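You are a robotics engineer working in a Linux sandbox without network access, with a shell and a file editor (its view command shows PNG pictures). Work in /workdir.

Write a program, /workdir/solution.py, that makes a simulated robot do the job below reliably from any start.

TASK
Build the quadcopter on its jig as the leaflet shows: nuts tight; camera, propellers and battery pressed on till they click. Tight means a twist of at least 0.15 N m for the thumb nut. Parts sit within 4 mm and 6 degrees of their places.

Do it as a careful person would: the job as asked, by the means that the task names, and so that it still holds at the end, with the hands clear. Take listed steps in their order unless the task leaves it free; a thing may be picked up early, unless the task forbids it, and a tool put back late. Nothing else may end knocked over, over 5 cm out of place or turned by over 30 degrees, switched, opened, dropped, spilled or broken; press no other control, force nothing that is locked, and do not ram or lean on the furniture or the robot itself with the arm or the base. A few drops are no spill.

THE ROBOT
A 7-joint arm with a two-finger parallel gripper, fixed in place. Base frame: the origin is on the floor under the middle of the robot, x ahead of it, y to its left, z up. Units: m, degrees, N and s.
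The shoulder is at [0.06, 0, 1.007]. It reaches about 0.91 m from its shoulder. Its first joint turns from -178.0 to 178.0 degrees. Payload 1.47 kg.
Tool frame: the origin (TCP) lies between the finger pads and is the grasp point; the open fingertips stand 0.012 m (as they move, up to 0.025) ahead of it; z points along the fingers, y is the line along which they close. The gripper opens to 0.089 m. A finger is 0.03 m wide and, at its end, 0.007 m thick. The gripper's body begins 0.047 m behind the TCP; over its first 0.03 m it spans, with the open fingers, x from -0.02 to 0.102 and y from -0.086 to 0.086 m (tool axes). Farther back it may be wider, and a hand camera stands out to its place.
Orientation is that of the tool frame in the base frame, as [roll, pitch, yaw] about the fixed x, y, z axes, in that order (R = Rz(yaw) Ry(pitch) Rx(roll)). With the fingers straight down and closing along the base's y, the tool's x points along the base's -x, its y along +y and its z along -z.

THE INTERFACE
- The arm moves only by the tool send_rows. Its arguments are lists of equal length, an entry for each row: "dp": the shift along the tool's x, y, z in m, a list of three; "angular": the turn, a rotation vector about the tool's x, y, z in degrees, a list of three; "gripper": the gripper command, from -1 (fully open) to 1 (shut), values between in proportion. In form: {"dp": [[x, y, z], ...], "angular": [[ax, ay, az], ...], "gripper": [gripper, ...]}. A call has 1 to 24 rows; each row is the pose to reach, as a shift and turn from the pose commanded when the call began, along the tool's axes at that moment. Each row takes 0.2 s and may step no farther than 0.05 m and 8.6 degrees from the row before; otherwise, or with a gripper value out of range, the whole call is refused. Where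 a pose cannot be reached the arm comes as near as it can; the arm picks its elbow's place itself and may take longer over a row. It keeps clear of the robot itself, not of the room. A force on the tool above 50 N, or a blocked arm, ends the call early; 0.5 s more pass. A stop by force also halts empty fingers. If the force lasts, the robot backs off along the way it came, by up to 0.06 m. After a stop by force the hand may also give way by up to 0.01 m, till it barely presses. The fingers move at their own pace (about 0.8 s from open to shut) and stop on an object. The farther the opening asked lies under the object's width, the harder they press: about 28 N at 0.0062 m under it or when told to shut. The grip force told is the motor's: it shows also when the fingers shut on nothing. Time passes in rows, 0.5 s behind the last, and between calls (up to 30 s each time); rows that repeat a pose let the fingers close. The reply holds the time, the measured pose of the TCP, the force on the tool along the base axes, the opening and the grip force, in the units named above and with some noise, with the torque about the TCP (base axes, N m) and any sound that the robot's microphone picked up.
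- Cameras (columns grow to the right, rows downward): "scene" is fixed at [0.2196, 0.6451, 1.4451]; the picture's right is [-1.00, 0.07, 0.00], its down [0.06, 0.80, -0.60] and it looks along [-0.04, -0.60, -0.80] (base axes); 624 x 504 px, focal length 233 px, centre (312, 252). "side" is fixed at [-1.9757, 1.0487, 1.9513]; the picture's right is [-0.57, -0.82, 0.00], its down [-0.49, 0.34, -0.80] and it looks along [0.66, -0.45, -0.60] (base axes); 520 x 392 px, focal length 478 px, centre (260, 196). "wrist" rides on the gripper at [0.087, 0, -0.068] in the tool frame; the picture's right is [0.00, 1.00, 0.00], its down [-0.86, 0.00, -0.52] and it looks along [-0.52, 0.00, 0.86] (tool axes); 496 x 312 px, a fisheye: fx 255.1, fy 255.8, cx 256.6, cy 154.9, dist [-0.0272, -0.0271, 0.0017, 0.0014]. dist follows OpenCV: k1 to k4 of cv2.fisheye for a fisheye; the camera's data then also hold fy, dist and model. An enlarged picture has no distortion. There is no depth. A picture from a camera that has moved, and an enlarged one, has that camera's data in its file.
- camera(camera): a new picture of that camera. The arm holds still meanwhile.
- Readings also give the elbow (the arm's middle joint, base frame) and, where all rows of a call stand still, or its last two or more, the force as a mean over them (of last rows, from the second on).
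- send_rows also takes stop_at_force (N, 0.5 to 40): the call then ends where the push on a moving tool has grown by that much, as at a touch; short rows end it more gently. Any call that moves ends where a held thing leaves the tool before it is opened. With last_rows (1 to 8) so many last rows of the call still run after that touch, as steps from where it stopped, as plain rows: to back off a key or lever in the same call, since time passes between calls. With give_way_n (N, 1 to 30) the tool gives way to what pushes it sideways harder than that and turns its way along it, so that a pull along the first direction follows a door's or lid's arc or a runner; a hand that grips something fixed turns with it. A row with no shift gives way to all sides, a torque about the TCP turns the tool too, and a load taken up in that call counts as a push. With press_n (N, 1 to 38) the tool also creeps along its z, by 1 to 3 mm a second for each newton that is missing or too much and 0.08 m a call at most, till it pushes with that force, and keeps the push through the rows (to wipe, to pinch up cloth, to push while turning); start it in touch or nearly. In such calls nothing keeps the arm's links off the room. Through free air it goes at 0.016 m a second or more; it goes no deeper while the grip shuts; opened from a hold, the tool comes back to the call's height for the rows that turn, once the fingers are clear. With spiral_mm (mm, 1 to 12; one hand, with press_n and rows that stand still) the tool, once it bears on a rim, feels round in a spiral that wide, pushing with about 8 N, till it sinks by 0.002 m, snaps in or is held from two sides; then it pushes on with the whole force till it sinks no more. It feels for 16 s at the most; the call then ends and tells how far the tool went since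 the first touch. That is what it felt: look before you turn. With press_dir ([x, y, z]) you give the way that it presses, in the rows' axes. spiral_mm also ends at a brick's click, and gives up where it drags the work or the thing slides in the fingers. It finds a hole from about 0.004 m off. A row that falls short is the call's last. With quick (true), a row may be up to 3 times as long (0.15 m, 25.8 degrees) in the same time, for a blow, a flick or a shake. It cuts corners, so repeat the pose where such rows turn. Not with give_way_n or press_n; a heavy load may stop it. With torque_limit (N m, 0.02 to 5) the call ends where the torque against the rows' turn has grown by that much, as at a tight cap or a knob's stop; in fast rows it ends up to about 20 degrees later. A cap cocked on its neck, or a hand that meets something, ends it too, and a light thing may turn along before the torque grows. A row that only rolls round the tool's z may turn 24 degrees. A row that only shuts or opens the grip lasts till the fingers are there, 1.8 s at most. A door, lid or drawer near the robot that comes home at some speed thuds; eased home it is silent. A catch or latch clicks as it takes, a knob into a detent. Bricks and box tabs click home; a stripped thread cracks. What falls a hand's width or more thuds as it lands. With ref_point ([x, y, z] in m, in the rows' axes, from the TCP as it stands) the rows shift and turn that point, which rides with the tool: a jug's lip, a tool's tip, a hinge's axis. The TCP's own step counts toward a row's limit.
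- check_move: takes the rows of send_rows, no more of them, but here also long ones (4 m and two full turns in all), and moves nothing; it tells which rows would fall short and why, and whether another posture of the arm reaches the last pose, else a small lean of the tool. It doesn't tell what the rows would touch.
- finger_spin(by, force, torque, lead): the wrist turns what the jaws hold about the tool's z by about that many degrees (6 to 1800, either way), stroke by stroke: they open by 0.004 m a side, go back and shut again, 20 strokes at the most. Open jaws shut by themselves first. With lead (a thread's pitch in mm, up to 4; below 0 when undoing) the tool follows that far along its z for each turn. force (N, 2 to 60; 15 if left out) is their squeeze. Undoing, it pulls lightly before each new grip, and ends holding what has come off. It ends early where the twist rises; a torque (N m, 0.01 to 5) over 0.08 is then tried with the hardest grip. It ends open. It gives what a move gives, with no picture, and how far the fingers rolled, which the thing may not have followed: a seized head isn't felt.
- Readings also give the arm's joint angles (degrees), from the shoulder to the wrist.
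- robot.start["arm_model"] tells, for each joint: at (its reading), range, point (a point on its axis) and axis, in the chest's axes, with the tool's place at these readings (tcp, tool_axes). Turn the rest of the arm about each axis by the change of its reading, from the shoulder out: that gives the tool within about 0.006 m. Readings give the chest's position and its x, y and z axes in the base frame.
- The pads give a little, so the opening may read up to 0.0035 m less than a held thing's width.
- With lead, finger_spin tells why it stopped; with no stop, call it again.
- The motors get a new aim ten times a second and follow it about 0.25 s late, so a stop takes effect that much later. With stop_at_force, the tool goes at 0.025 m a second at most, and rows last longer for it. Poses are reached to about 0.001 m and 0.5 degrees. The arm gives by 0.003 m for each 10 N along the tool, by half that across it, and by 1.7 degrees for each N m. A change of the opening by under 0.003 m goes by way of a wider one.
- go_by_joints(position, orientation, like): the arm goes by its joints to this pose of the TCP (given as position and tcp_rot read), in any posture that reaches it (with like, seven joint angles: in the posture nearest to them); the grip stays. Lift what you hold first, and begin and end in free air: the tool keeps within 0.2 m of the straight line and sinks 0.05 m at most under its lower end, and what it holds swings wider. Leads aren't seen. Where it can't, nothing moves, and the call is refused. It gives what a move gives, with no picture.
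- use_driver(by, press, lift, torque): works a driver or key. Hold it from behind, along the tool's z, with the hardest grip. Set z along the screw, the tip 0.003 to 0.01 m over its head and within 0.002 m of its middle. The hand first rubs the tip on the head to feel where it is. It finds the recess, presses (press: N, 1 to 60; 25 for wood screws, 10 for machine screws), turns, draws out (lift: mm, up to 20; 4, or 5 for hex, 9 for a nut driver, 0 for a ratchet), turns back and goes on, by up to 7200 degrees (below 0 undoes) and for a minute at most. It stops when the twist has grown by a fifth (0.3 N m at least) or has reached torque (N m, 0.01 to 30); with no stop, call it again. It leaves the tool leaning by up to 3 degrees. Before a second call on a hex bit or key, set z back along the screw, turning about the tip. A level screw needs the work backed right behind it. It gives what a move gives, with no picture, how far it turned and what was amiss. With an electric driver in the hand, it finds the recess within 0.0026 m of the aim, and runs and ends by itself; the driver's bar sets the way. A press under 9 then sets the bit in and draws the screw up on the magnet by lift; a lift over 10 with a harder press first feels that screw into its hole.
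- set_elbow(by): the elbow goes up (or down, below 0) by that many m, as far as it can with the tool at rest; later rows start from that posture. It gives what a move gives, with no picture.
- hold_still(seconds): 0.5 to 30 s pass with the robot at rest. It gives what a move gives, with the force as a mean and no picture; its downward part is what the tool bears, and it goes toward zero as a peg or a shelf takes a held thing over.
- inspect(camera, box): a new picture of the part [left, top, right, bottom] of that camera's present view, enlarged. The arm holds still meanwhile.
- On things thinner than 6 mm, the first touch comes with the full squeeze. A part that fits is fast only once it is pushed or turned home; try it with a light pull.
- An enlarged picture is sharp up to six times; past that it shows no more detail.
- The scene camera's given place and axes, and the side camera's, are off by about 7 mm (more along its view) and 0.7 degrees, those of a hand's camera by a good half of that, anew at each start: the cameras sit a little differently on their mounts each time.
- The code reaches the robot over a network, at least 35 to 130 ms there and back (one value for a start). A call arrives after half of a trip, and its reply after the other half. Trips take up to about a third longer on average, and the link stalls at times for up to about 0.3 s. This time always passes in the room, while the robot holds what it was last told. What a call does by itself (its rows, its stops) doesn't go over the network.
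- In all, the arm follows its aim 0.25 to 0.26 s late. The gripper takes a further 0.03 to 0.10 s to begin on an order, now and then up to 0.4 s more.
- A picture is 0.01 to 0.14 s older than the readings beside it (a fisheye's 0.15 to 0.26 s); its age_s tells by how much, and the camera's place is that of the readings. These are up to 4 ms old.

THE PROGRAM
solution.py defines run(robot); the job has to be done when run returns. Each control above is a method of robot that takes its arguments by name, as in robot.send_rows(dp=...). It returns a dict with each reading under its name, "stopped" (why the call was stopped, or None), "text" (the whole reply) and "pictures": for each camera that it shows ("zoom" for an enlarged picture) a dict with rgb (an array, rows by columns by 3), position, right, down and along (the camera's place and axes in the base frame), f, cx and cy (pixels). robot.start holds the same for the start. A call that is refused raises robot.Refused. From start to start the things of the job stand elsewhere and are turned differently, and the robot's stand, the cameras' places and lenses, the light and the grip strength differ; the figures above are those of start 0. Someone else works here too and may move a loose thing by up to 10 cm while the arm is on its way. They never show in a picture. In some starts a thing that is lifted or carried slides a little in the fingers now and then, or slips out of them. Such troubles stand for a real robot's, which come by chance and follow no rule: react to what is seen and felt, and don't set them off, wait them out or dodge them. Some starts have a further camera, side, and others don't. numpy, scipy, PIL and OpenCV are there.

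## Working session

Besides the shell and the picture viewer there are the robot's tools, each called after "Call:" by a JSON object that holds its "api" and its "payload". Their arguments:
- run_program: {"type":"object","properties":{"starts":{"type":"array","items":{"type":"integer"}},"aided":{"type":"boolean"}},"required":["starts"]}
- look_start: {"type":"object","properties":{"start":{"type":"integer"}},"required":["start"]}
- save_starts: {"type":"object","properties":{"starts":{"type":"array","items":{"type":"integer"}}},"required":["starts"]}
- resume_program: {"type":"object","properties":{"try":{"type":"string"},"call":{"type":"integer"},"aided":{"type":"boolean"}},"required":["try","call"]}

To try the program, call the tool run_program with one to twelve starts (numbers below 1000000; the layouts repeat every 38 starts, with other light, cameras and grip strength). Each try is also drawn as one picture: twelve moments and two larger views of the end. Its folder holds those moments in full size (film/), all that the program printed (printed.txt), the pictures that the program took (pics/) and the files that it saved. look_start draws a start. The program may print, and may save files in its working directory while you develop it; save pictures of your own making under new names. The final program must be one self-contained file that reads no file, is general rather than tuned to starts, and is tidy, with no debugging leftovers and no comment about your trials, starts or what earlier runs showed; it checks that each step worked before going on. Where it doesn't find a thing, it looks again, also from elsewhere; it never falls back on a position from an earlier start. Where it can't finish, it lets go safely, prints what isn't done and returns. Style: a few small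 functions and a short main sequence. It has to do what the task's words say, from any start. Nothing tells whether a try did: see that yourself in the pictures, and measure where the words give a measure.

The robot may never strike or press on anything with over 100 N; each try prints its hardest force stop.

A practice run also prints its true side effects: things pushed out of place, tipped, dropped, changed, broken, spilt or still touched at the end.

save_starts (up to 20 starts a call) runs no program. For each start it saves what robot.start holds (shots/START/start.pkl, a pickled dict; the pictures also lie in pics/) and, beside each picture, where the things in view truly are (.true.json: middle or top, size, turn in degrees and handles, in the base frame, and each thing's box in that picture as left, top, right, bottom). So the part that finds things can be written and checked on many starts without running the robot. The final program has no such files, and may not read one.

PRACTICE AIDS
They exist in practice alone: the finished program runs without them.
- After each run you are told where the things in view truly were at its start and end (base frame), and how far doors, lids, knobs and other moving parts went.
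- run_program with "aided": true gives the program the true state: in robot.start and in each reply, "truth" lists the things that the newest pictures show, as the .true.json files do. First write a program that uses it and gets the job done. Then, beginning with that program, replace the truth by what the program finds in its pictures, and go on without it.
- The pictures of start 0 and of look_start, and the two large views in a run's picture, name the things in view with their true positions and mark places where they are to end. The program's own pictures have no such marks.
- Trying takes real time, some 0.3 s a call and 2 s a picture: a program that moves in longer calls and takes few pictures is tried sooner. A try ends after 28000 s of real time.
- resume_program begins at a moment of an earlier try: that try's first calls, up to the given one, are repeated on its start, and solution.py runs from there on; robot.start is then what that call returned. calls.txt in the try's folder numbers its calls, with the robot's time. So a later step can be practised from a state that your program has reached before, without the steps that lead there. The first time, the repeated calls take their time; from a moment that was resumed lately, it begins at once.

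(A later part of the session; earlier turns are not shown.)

View /workdir/tmp/a.png

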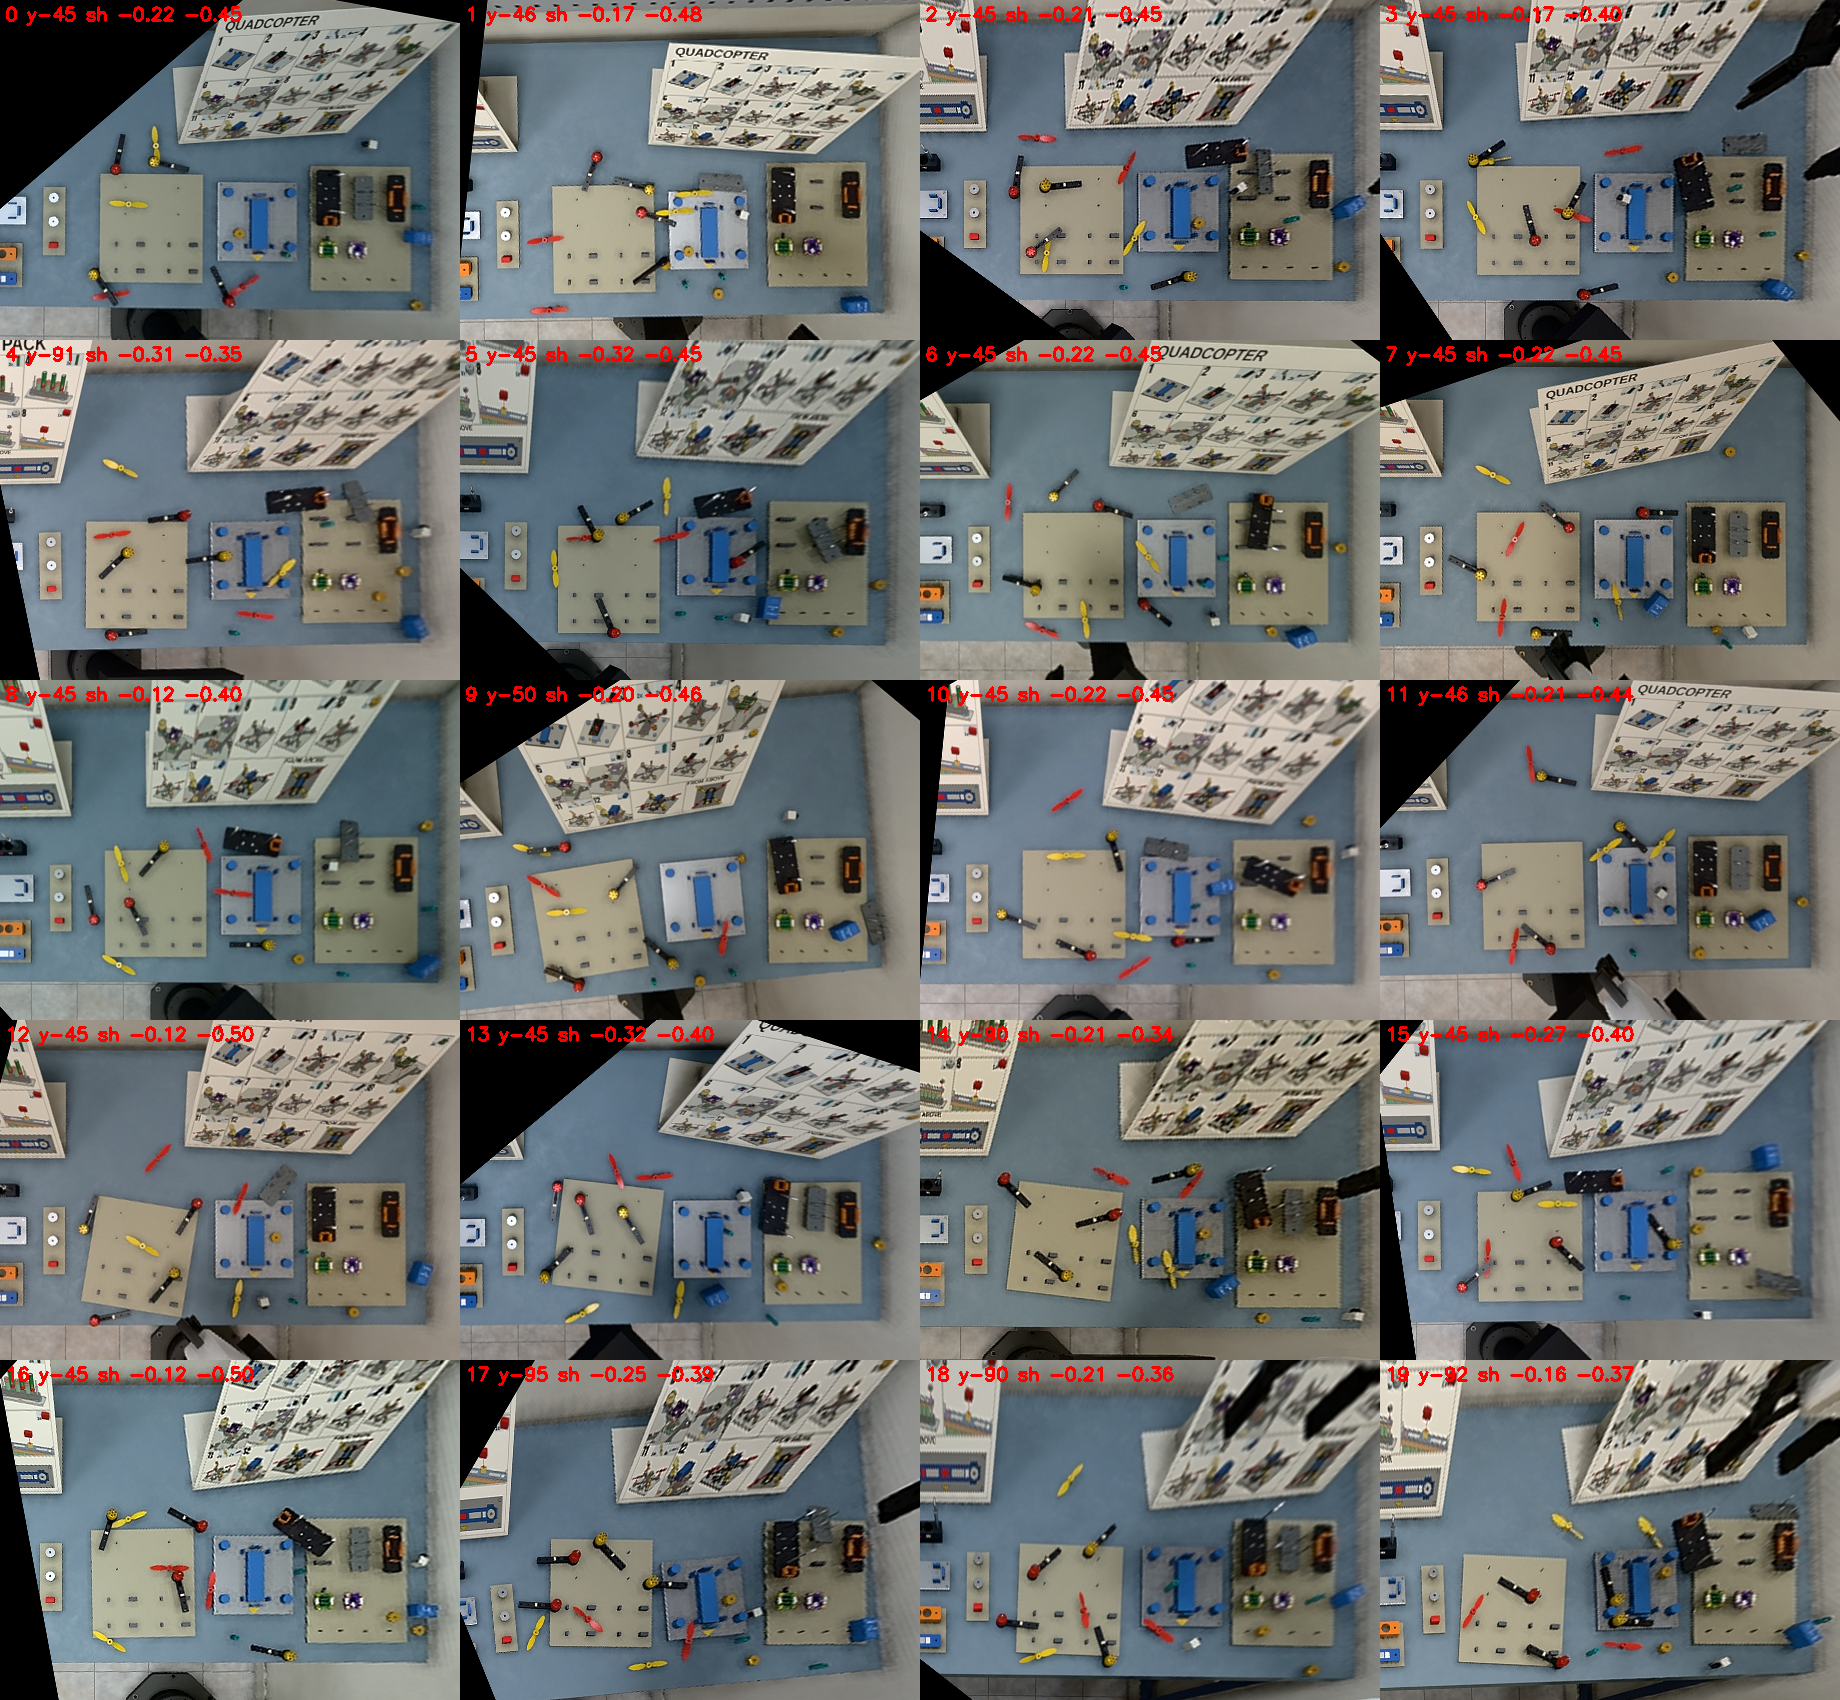

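```bash
cd /workdir; cat > tmp/base.py <<'E'
import numpy as np, cv2, pickle, time
from scipy.spatial.transform import Rotation as Rot
def rot(ax,a): return Rot.from_euler(ax,a,degrees=True).as_matrix()
def pose(r):
    return np.array(r['position']), Rot.from_euler('xyz', r['tcp_rot'], degrees=True).as_matrix()
def wrap(a): return (a+180)%360-180
def down(h, pitch=0):
    return rot('z',h)@np.diag([1.,-1,-1])@rot('y',pitch)
def az(p): return np.degrees(np.arctan2(p[1],p[0]-.06))
def head(R):
    y=R[:,1]; return np.degrees(np.arctan2(y[0],-y[1]))
CAMP=np.array([.087,0,-.068]); CAMR=np.array([[0,1,0],[-.8567,0,-.5158],[-.5158,0,.8567]]).T
class A:
    def __init__(s,robot):
        s.r=robot; s.last=robot.start; s.g=-1; s.K=robot.start['pictures']['wrist']; s.log=[]
    def rows(s,poses,**kw):
        while poses:
            p0,R0=pose(s.last); part,poses=poses[:20],poses[20:]
            s.last=s.r.send_rows(dp=[list(R0.T@(p-p0)) for p,R in part],angular=[list(Rot.from_matrix(R0.T@R).as_rotvec(degrees=True)) for p,R in part],gripper=[s.g]*len(part),**kw)
            if s.last['stopped']: print('STOP',s.last['stopped']); break
        return s.last
    def path(s,p0,R0,p,R,j,step=.04,astep=7):
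        h0,h1=head(R0),head(R)
        j0=j+wrap(az(p0)-h0-j); j1=wrap(az(p)-h1)
        if abs(j1)>170 and abs(j1-j0)>180: j1-=360*np.sign(j1)
        dh=(az(p)-j1)-(az(p0)-j0)
        T0=down(h0).T@R0; T1=down(h1).T@R; rv=Rot.from_matrix(T0.T@T1).as_rotvec()
        n=max(1,int(np.ceil(max(np.linalg.norm(p-p0)/step,(abs(dh)+np.degrees(np.linalg.norm(rv)))/astep))))
        return [(p0+(p-p0)*t,down(h0+dh*t)@T0@Rot.from_rotvec(rv*t).as_matrix()) for t in np.arange(1,n+1)/n]
    def move(s,p,R,g=None,step=.04,hold=0,**kw):
        if g is not None: s.g=g
        p0,R0=pose(s.last); p=np.array(p,float)
        P=s.path(p0,R0,p,R,s.last['joint angles'][6],step)
        return s.rows(P+[P[-1]]*hold,**kw)
    def hop(s,p,R,z=0.92,hold=2):
        p0,R0=pose(s.last); p=np.array(p,float); j=s.last['joint angles'][6]
        a=np.array([*p0[:2],max(z,p0[2])]); b=np.array([*p[:2],max(z,p[2])])
        P=s.path(a,R0,b,R,j)
        up=[(p0+(a-p0)*t,R0) for t in np.arange(1,6)/5] if a[2]>p0[2] else []
        dn=[(b+(p-b)*t,R) for t in np.arange(1,6)/5] if b[2]>p[2] else []
        return s.rows(up+P+dn+[(p,R)]*hold)
    def fish(s,x,y):
        K=s.K; r=max(np.hypot(x,y),1e-9); t=np.arctan(r); d=t*(1+sum(k*t**(2*i+2) for i,k in enumerate(K['dist'])))
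        return K['cx']+K['f']*x*d/r,K['cy']+K['fy']*y*d/r
    def zoom(s,P,half,tag=''):
        p,R=pose(s.last); c=(R@CAMR).T@(np.array(P)-p-R@CAMP); x,y=c[:2]/c[2]; w=half/c[2]
        l,_=s.fish(x-w,y); r,_=s.fish(x+w,y); _,t=s.fish(x,y-w); _,b=s.fish(x,y+w)
        r=s.r.inspect(camera='wrist',box=[int(max(0,l)),int(max(0,t)),int(min(496,r)),int(min(312,b))])
        pic=r['pictures']['zoom']; pic['tag']=tag; pic['tcp']=s.last['position']; pic['rot']=s.last['tcp_rot']; pic['joints']=s.last['joint angles']; pic['opening']=s.last['opening']; s.log.append(pic); return pic
    def view(s,P,h,elev,dist):
        R=down(h,elev-67); e=np.radians(elev); a=np.radians(h)
        c=np.array(P)+dist*np.array([np.cos(e)*np.cos(a),np.cos(e)*np.sin(a),np.sin(e)])
        p=c-R@CAMP
        r=s.hop(p,R,z=0.87); q,Q=pose(r)
        print('view',h,elev,'err',np.round((q-p)*1000,1),np.round(Rot.from_matrix(R.T@Q).as_rotvec(degrees=True),1),r['joint angles'],r['elbow'],r['time_s'])
E
cat tmp/base.py > solution.py; cat >> solution.py <<'E'
def run(robot):
    a=A(robot)
    c=robot.start['pictures']['scene']
    def ray(u,v,z):
        d=c['along']+c['right']*(u-c['cx'])/c['f']+c['down']*(v-c['cy'])/c['f']; return c['position']+d*(z-c['position'][2])/d[2]
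    J=ray(231,310,0.755); ex=rot('z',-45)[:,0]; ey=rot('z',-45)[:,1]
    print(J)
    for h,e in ((215,60),(135,60),(45,65),(-45,60),(-90,88),(-100,40)):
        a.view(J,h,e,0.22); a.zoom(J,0.125,'jig')
        for sx in(-1,1):
            for sy in (-1,1): a.zoom(J+ex*sx*.05+ey*sy*.055,0.058,'jig')
    B=np.array([.621,.249,.765]); C=np.array([.682,.188,.76]); T=np.array([.738,.132,.76]); E=np.array([.534,.165,.756]); F=np.array([.581,.11,.756])
    for h,e in ((-115,88),(-115,55),(200,55),(135,50),(135,30),(60,65)):
        a.view(C,h,e,0.19)
        for n,P in (('bottom',B),('clamp',C),('top',T)):
            for s in (-1,1): a.zoom(P+ey*s*.032,0.045,n)
    for h,e in ((-115,88),(-115,50),(135,50),(45,60)):
        a.view((E+F)/2,h,e,0.17)
        a.zoom(E,.035,'esc'); a.zoom(F,.035,'fc')
    pickle.dump(a.log,open('log.pkl','wb'))
E
```

```text
(no output)
```

Call:
{"api": "run_program", "payload": {"starts": [0], "aided": true}}

```text
start 0: the program ran to its end; ended at 99 s after 100 calls; force stops 0; side effects: none; picture: runs/005_start0/film.png
truly, at the start (base frame, m): bottom plate middle [0.621, 0.249, 0.779], turned -45.0 degrees; red motor arm middle [0.331, 0.684, 0.758], turned -147.0 degrees; yellow motor arm middle [0.399, 0.577, 0.757], turned 122.0 degrees; yellow motor arm middle [0.073, 0.479, 0.764], turned 81.0 degrees; red motor arm middle [0.282, 0.272, 0.756], turned -110.0 degrees; spacer sleeve middle [0.447, 0.225, 0.76], turned 67.0 degrees; spacer sleeve middle [0.766, 0.074, 0.752], turned -107.0 degrees; clamp plate middle [0.682, 0.188, 0.766], turned -45.0 degrees; speed controller board middle [0.534, 0.165, 0.756], turned -45.0 degrees; flight controller board middle [0.581, 0.11, 0.756], turned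 -45.0 degrees; top plate middle [0.738, 0.132, 0.759], turned -45.0 degrees; red propeller middle [0.321, 0.235, 0.746], turned -10.0 degrees; yellow propeller middle [0.412, 0.635, 0.746], turned -125.0 degrees; yellow propeller middle [0.261, 0.579, 0.75], turned -46.0 degrees; red propeller middle [0.072, 0.448, 0.744], turned 142.0 degrees; thumb nut middle [0.403, 0.34, 0.754], turned 148.0 degrees
truly, at the end (base frame, m): bottom plate middle [0.621, 0.249, 0.779], turned -45.0 degrees; red motor arm middle [0.331, 0.684, 0.758], turned -147.0 degrees; yellow motor arm middle [0.399, 0.577, 0.757], turned 122.0 degrees; yellow motor arm middle [0.073, 0.479, 0.764], turned 81.0 degrees; red motor arm middle [0.282, 0.272, 0.756], turned -110.0 degrees; spacer sleeve middle [0.447, 0.225, 0.76], turned 67.0 degrees; spacer sleeve middle [0.766, 0.074, 0.752], turned -107.0 degrees; clamp plate middle [0.682, 0.188, 0.766], turned -45.0 degrees; speed controller board middle [0.534, 0.165, 0.756], turned -45.0 degrees; flight controller board middle [0.581, 0.11, 0.756], turned -45.0 degrees; top plate middle [0.738, 0.132, 0.759], turned -45.0 degrees; red propeller middle [0.321, 0.235, 0.746], turned -10.0 degrees; yellow propeller middle [0.412, 0.635, 0.746], turned -125.0 degrees; yellow propeller middle [0.261, 0.579, 0.75], turned -46.0 degrees; red propeller middle [0.072, 0.448, 0.744], turned 142.0 degrees; thumb nut middle [0.403, 0.34, 0.754], turned 148.0 degrees
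[0.44959053 0.33532502 0.755     ]
view 215 60 err [0.1 0.6 1.8] [-0.1  0.3 -0.1] [-64.0, -65.1, 83.7, 118.6, 69.4, 78.1, 141.7] [-0.0104, 0.261, 1.1354] 3.4
view 135 60 err [-0.4  0.   0.8] [-0.2  0.1  0. ] [-78.4, -25.2, 117.6, 114.0, 19.0, 54.6, -104.4] [0.0769, 0.1519, 1.2601] 14.0
view 45 65 err [-0.1 -0.   0.1] [-0.3 -0.2 -0.3] [-77.9, -38.8, 106.5, 108.0, 39.7, 67.4, -31.6] [0.0682, 0.2008, 1.2233] 18.1
view -45 60 err [ 0.1 -0.4 -0.5] [0.2 0.1 0.1] [-78.4, -49.1, 96.9, 108.5, 57.0, 77.6, 45.4] [0.0675, 0.2316, 1.196] 22.2
view -90 88 err [ 0.3 -0.7 -0.2] [-0.3  0.1 -0.1] [-81.8, -69.1, 95.9, 82.4, 48.4, 93.9, 107.2] [0.0748, 0.2809, 1.1052] 25.8
view -100 40 err [-1.   0.3  0.2] [ 0.  -0.2 -0. ] [-64.3, -48.0, 83.7, 135.5, 83.5, 69.9, 74.6] [0.0134, 0.2148, 1.2056] 28.9
view -115 88 err [-26.2   4.6  16.3] [ 0.6 -4.8 -1.4] [-145.0, -77.3, 106.8, 20.0, 56.9, 106.3, 126.6] [0.3259, 0.1225, 1.0574] 32.7
view -115 55 err [0.1 0.6 0.9] [-0.   0.1 -0. ] [-120.2, -62.4, 104.6, 84.3, 72.7, 78.7, 94.5] [0.2379, 0.2062, 1.1308] 36.2
view 200 55 err [0.3 0.7 0.2] [-0.1  0.2  0.1] [-111.2, -66.9, 98.5, 90.6, 74.5, 72.8, 140.0] [0.2103, 0.2353, 1.1149] 41.0
view 135 50 err [ 0.1 -2.3  0.9] [-0.1 -0.4  0.2] [-113.7, -52.5, 119.2, 88.3, 34.4, 55.9, -131.8] [0.201, 0.2092, 1.1659] 55.0
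view 135 30 err [-0.3  1.2 -0.2] [ 0.4  0.2 -0. ] [-96.3, -62.1, 111.0, 98.4, 28.3, 43.9, -118.4] [0.14, 0.2612, 1.1256] 59.0
view 60 65 err [ 0.   0.1 -1.4] [0.1 0.  0.2] [-126.9, -59.8, 115.5, 71.8, 50.9, 79.6, -67.3] [0.2598, 0.1813, 1.1342] 66.2
view -115 88 err [ 0.2 -0.1 -0.2] [-0.  0. -0.] [-106.4, -78.3, 93.2, 83.8, 57.7, 93.6, 105.0] [0.1886, 0.2606, 1.0645] 76.5
view -115 50 err [-0.2 -0.6  1.2] [-0.2  0.  -0.1] [-97.8, -62.6, 90.5, 120.6, 83.1, 80.0, 76.0] [0.1488, 0.2475, 1.1392] 80.8
view 135 50 err [ 0.3 -0.5  0.8] [-0.1  0.1  0.2] [-93.6, -34.5, 111.1, 123.4, 26.6, 38.8, -131.8] [0.1197, 0.1776, 1.2404] 92.3
view 45 60 err [0.3 1.  0.6] [0.3 0.  0.1] [-103.5, -49.5, 105.5, 107.5, 46.3, 70.8, -60.0] [0.1649, 0.2136, 1.188] 99.0
```

```bash
cd /workdir; ls runs/005*
```

```text
calls.txt
film
film.png
log.pkl
pics
printed.txt
solution.py
```

```bash
cd /workdir; cat > tmp/mk.py <<'E'
import pickle,sys,cv2,numpy as np
def sheet(ims,cols=4,out='/workdir/tmp/a.png',size=None,labels=None):
    ims=[cv2.resize(i,(size,size),interpolation=cv2.INTER_CUBIC) if size else i.copy() for i in ims]
    H=max(i.shape[0] for i in ims); W=max(i.shape[1] for i in ims)
    ims=[cv2.copyMakeBorder(np.ascontiguousarray(i),0,H-i.shape[0],0,W-i.shape[1],0) for i in ims]
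    for i,l in zip(ims,labels or []): cv2.putText(i,str(l),(5,20),0,0.6,(255,0,255),2)
    while len(ims)%cols: ims.append(ims[0]*0)
    cv2.imwrite(out,np.vstack([np.hstack(ims[i:i+cols]) for i in range(0,len(ims),cols)])[...,::-1])
if __name__=='__main__':
    L=pickle.load(open(sys.argv[1],'rb')); idx=eval(sys.argv[2])
    sheet([L[i]['rgb'] for i in idx],labels=[f"{i} {L[i].get('tag','')}" for i in idx],cols=int(sys.argv[3]) if len(sys.argv)>3 else 4,size=int(sys.argv[4]) if len(sys.argv)>4 else None)
E
python3 tmp/mk.py runs/005_start0/log.pkl "[0,5,10,15,20,21,22,25,26,27,28,29]"
```

```text
(no output)
```

View /workdir/tmp/a.png

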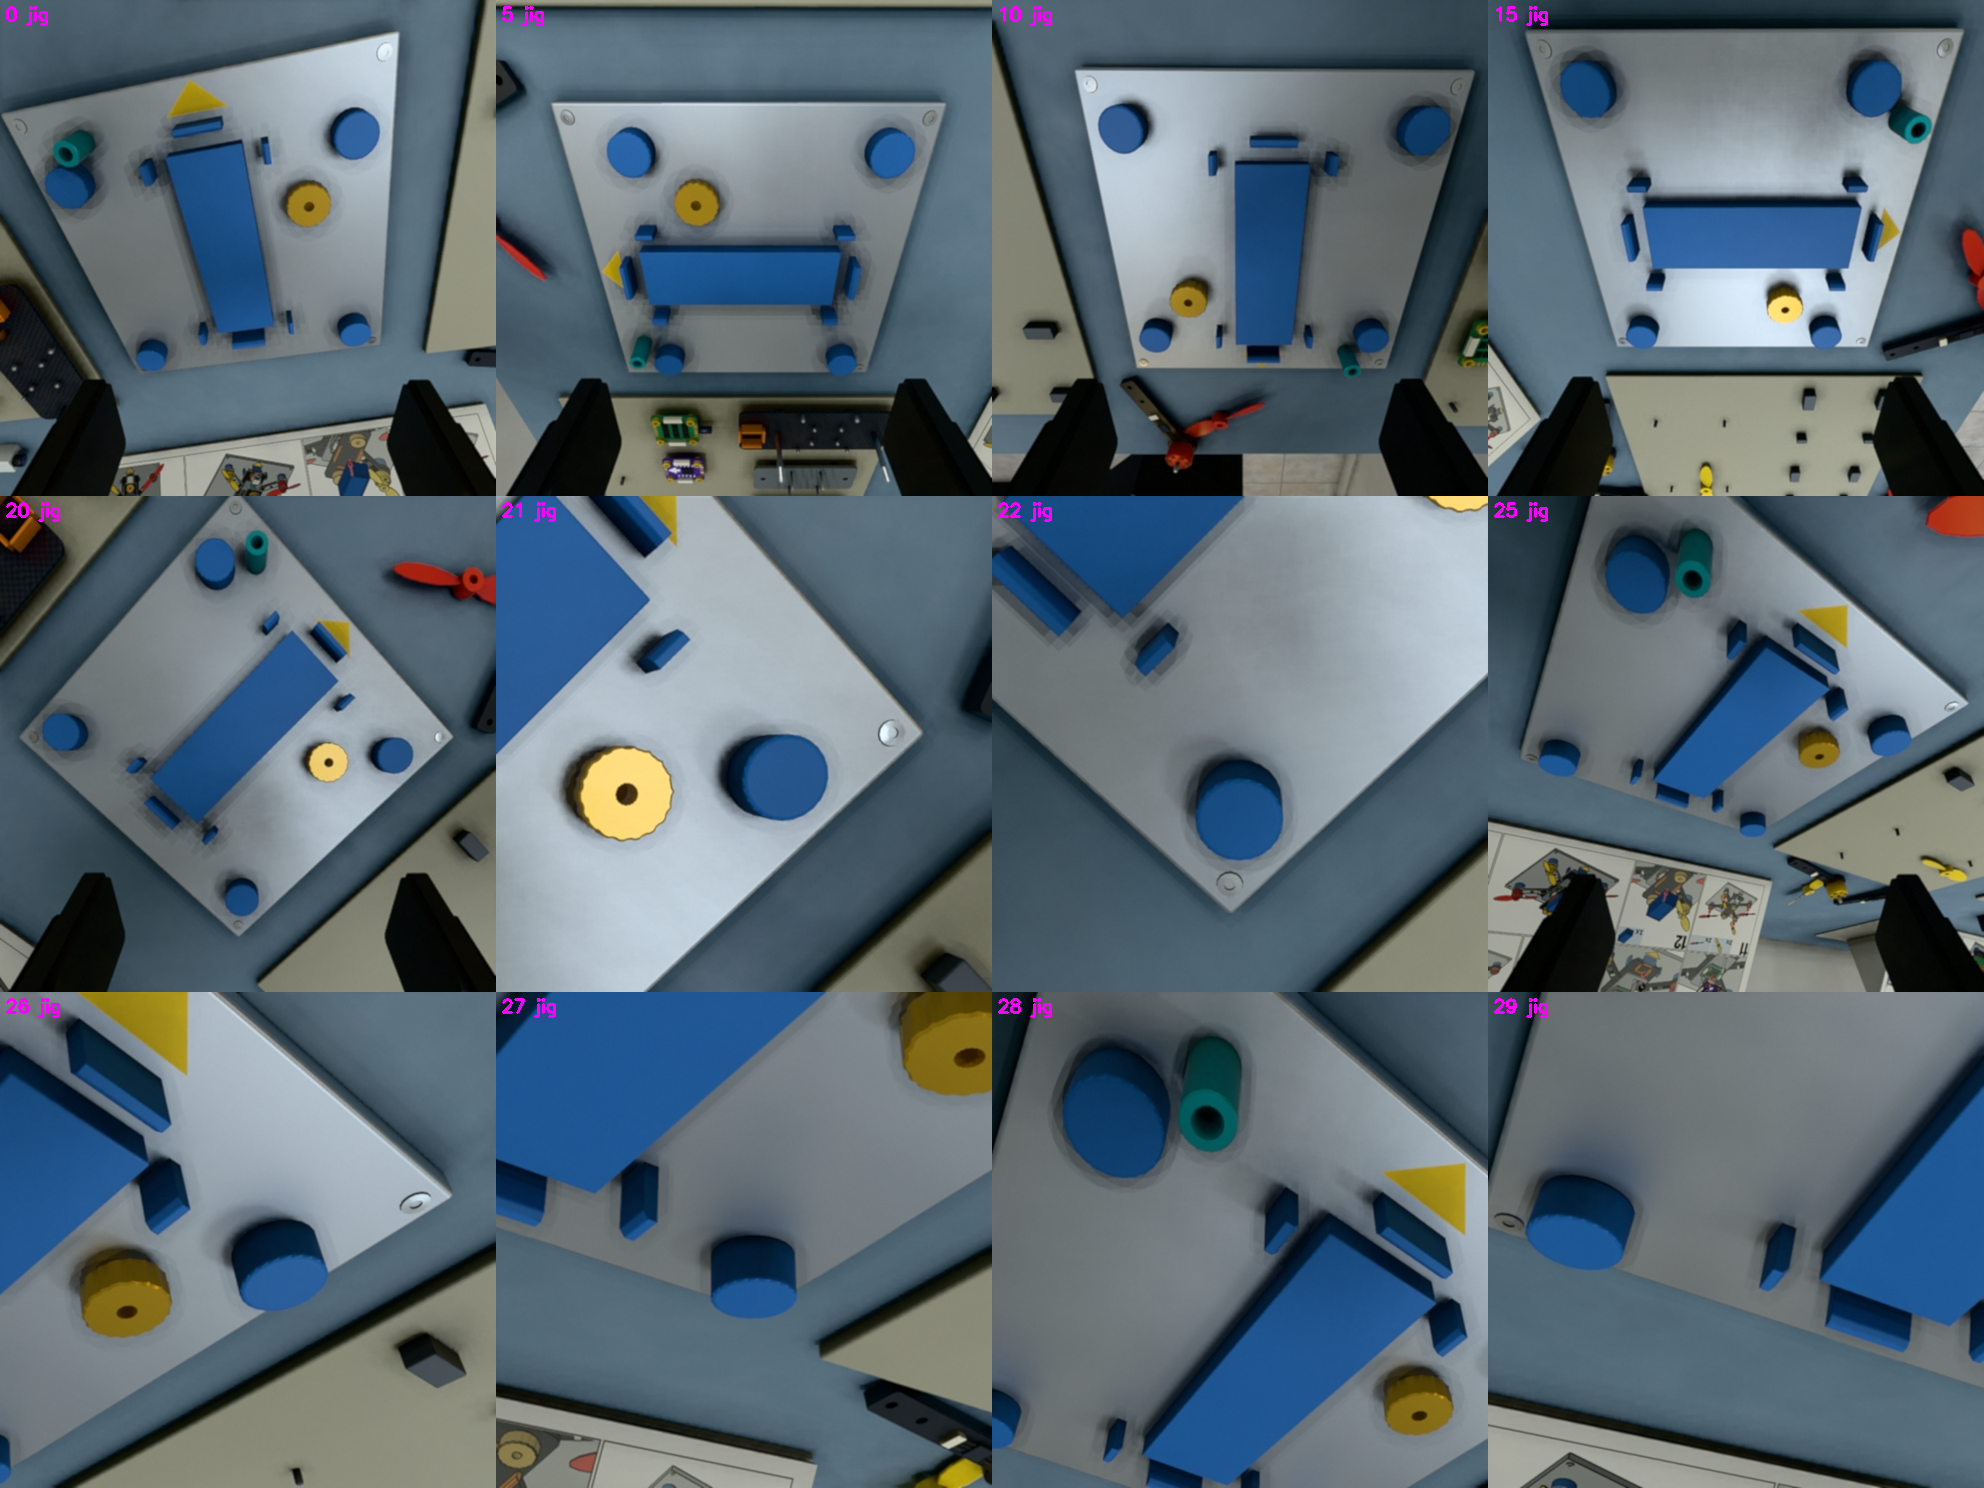

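```bash
cd /workdir; python3 tmp/mk.py runs/005_start0/log.pkl "[30,31,32,33,34,35,48,49,50,51,52,53,54,55,58,59]"; cp tmp/a.png tmp/b.png;  python3 tmp/mk.py runs/005_start0/log.pkl "range(66,74)"
```

```text
(no output)
```

View /workdir/tmp/b.png

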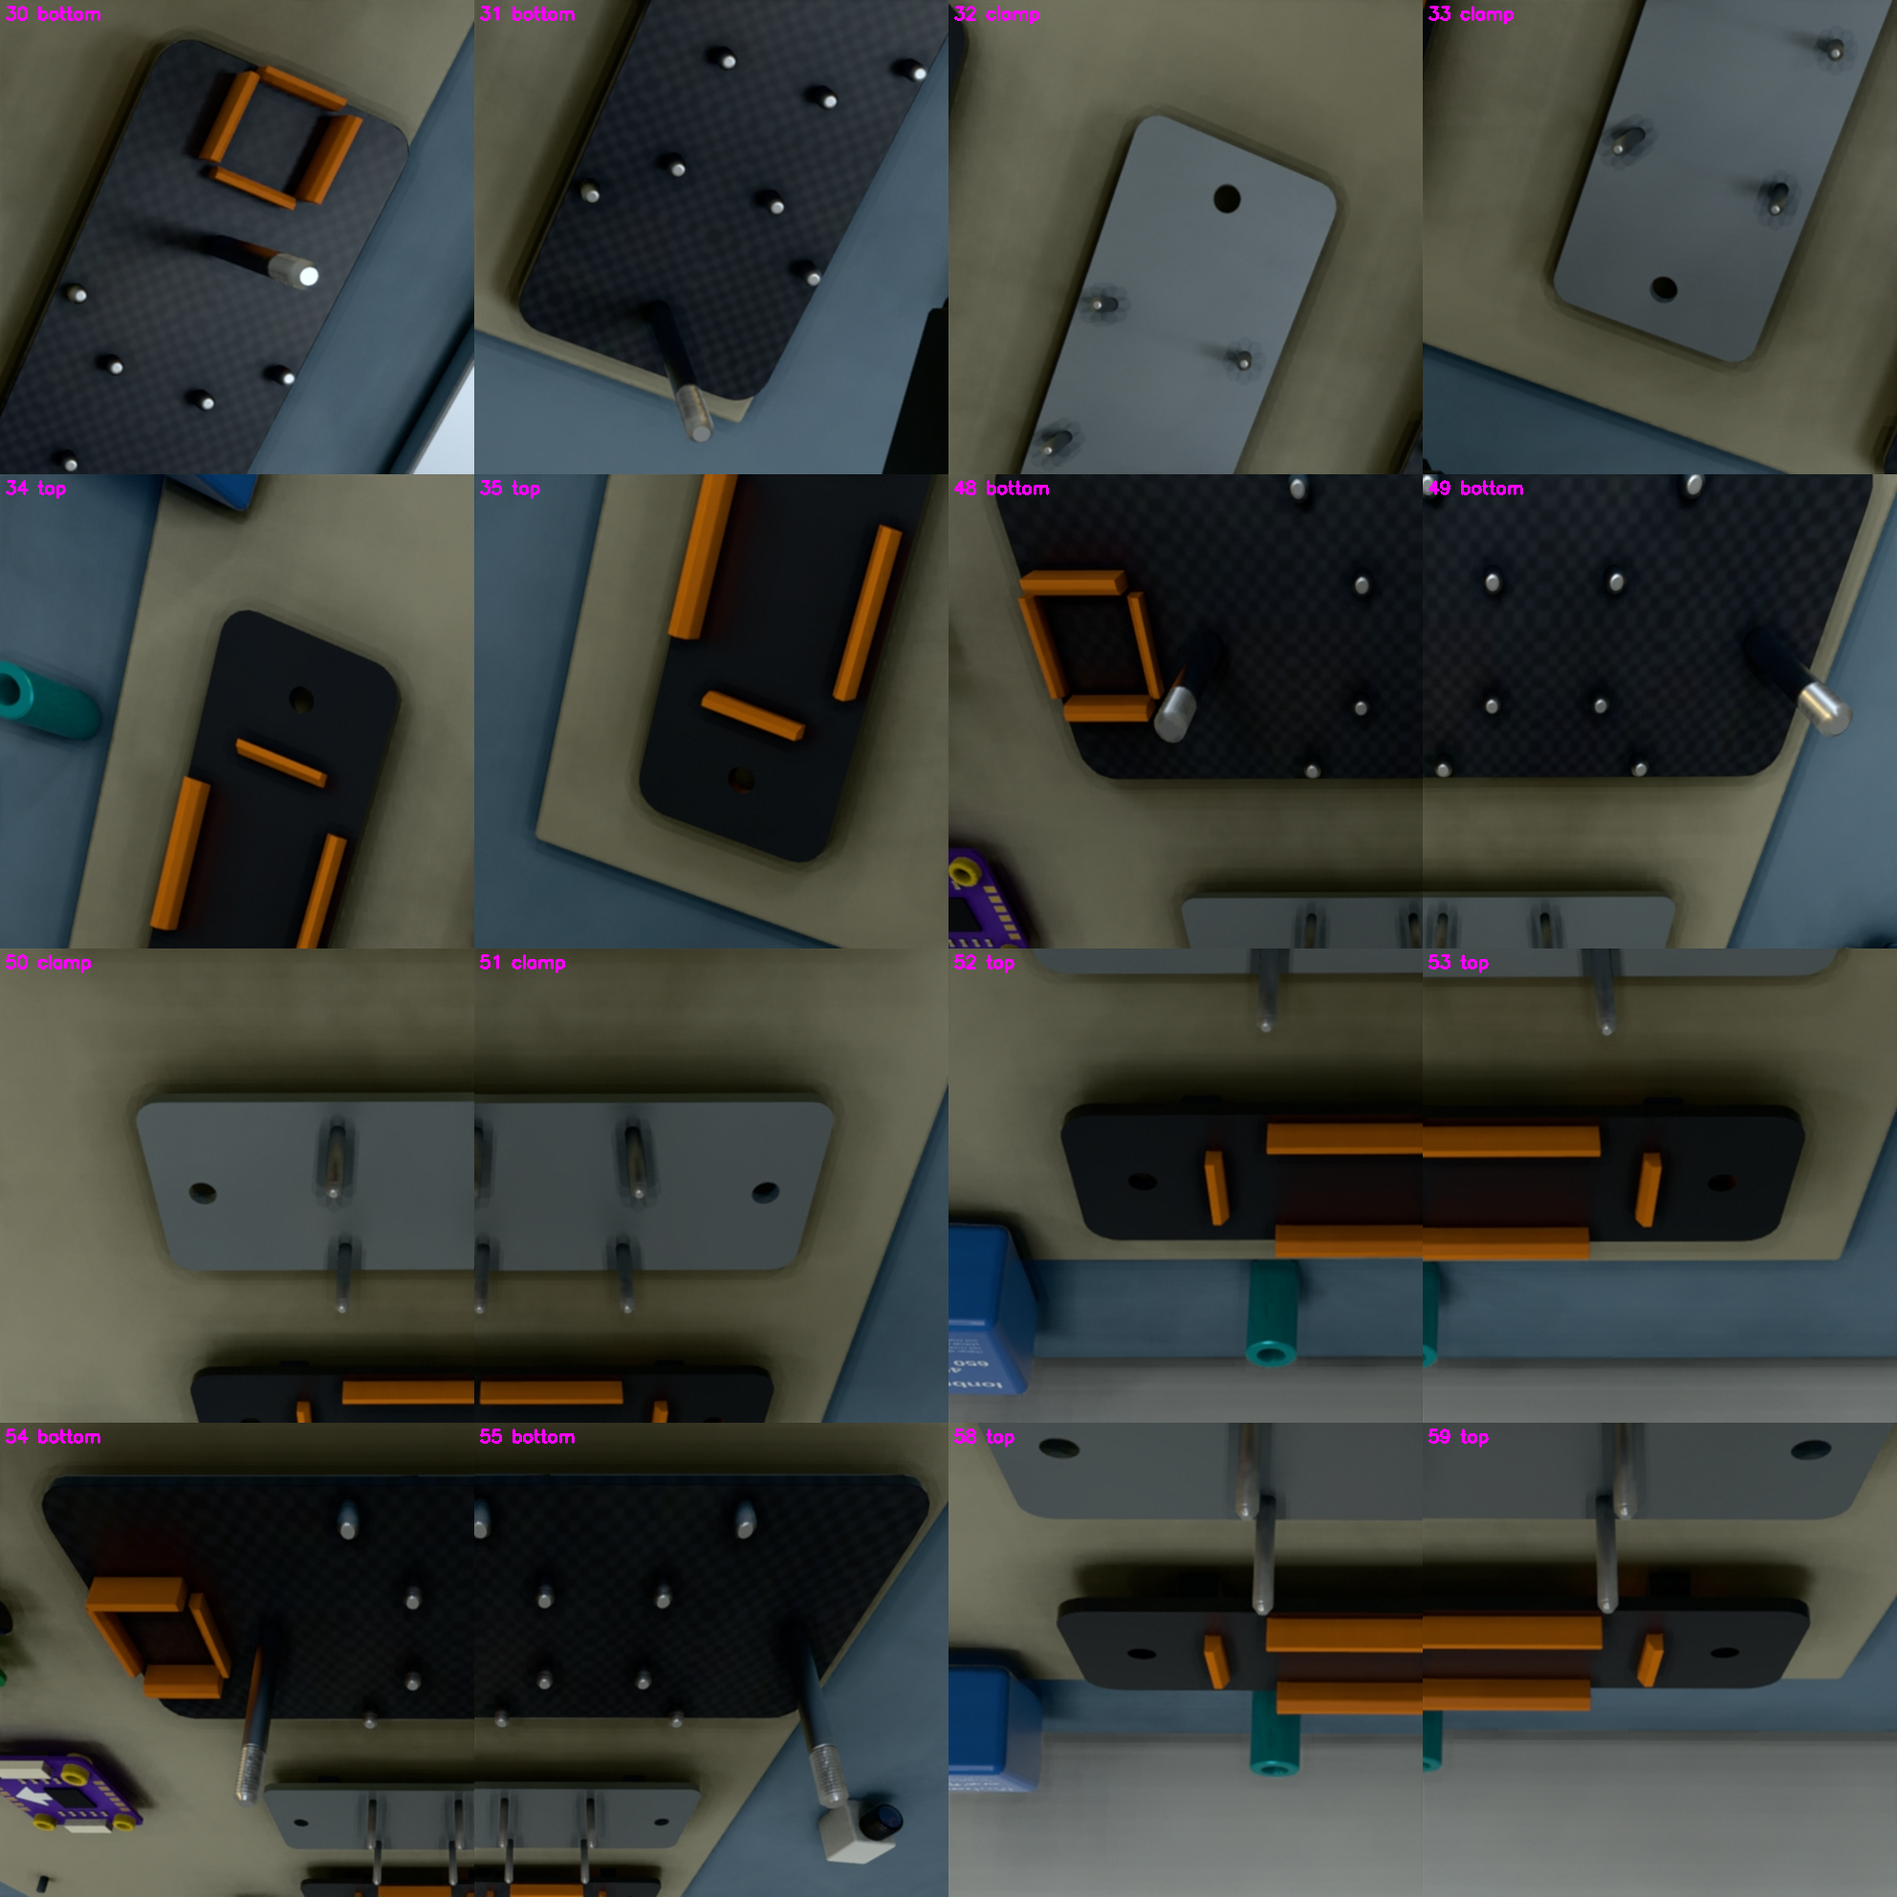

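View /workdir/tmp/a.png

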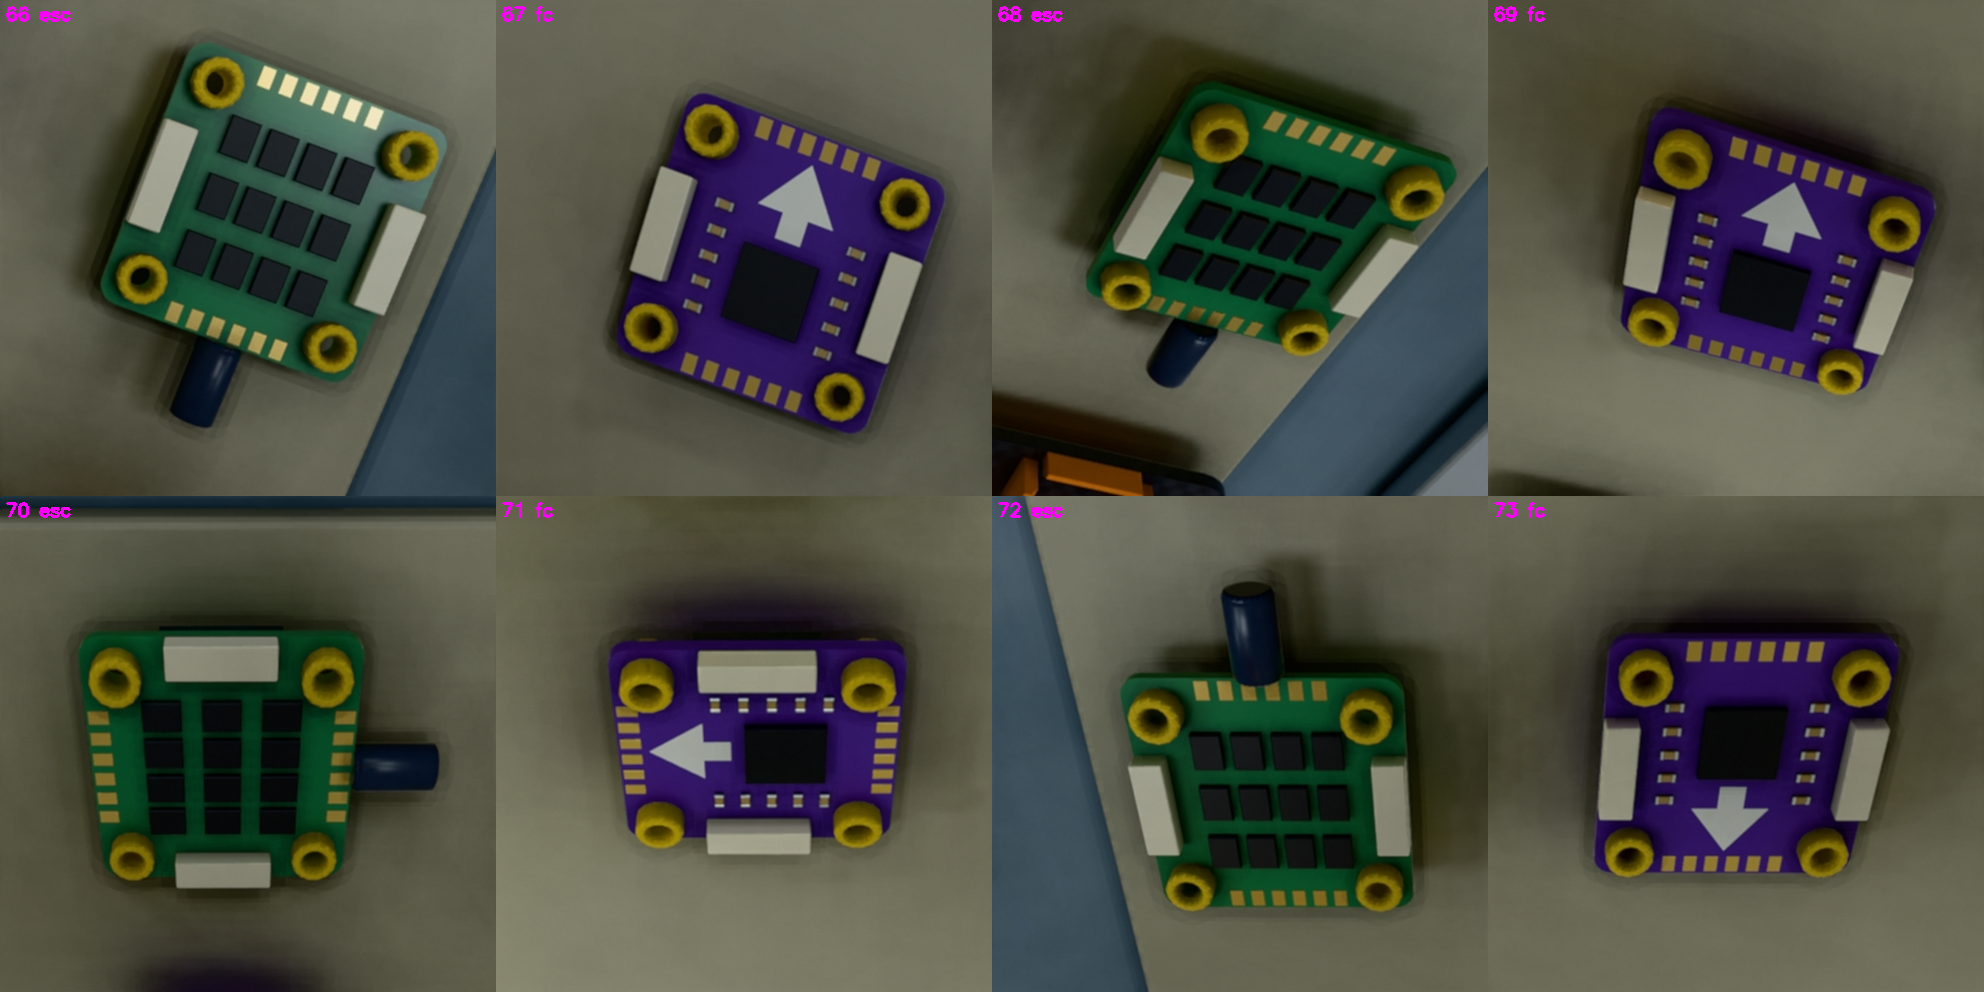

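```bash
cd /workdir; cat tmp/base.py > solution.py; cat >> solution.py <<'E'
def run(robot):
    a=A(robot)
    c=robot.start['pictures']['scene']
    def ray(u,v,z):
        d=c['along']+c['right']*(u-c['cx'])/c['f']+c['down']*(v-c['cy'])/c['f']; return c['position']+d*(z-c['position'][2])/d[2]
    two=abs(robot.start['position'][0]-0.3623)<1e-3
    J=ray(391,291,.755) if two else ray(397,278,.755)
    for h,e in ((135,65),(45,65),(-45,65),(-110,65)):
        a.view(J,h,e,0.2); a.zoom(J,0.11,'jig')
    if two:
        for P,n,half,hs in (((.299,.576,.755),'arm',.04,(140,50,-40,180)),((.329,.213,.75),'arm',.04,(63,-27,-117)),((.344,.703,.745),'prop',.035,(-52,128,200)),):
            P=np.array(P); d=rot('z',{.299:140,.329:-27,.344:-52}[P[0]])[:,0]
            for h,e in [(hs[0],85)]+[(h,50) for h in hs]+[(hs[1],28)]:
                a.view(P,h,e,0.16 if e>40 else 0.19)
                for s in (-1,1): a.zoom(P+d*s*.026,half,n)
        for P,n in (((.465,.275,.754),'nut'),((.231,.289,.752),'sleeve')):
            for h,e in ((90,85),(90,55),(-30,40),(0,60)):
                a.view(P,h,e,0.16); a.zoom(P,0.022,n)
    else:
        B=ray(459,279,.76); C=ray(460,296,.75)
        for h,e in ((90,85),(135,50),(45,50),(-45,50),(-100,45),(135,28)):
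            a.view((B+C)/2,h,e,0.18); a.zoom(B,0.045,'battery'); a.zoom(C,0.028,'camera')
        P=np.array([.3,.45,.8])
        a.hop(P,down(45),z=.87)
        for g in (-1,-.5,0,.5,.8,1):
            a.move([*P[:2],.785],down(45),g=g,hold=5)
            p,R=pose(a.last); a.zoom(p,0.06,'fing')
            r=a.rows([(p-[0,0,.002*i],R) for i in range(1,21)],stop_at_force=3)
            print(g,r['position'],r['opening'],r['ft_force'],r['stopped'],r['time_s'])
        print(r['text'])
        a.move([.35,.35,.95],down(90),g=-1)
        for h in (90,0,-90):
            a.move([.35,.35,.95],down(h),hold=2)
            p,R=pose(a.last); q=p+[0,0,.08]-c['position']; u=c['cx']+c['f']*(q@c['right'])/(q@c['along']); v=c['cy']+c['f']*(q@c['down'])/(q@c['along'])
            pic=robot.inspect(camera='scene',box=[int(u-110),int(max(0,v-100)),int(u+110),int(v+90)])['pictures']['zoom']; pic['tag']='hand'; pic['tcp']=p; pic['rot']=a.last['tcp_rot']; a.log.append(pic)
    pickle.dump(a.log,open('log.pkl','wb'))
E
```

```text
(no output)
```

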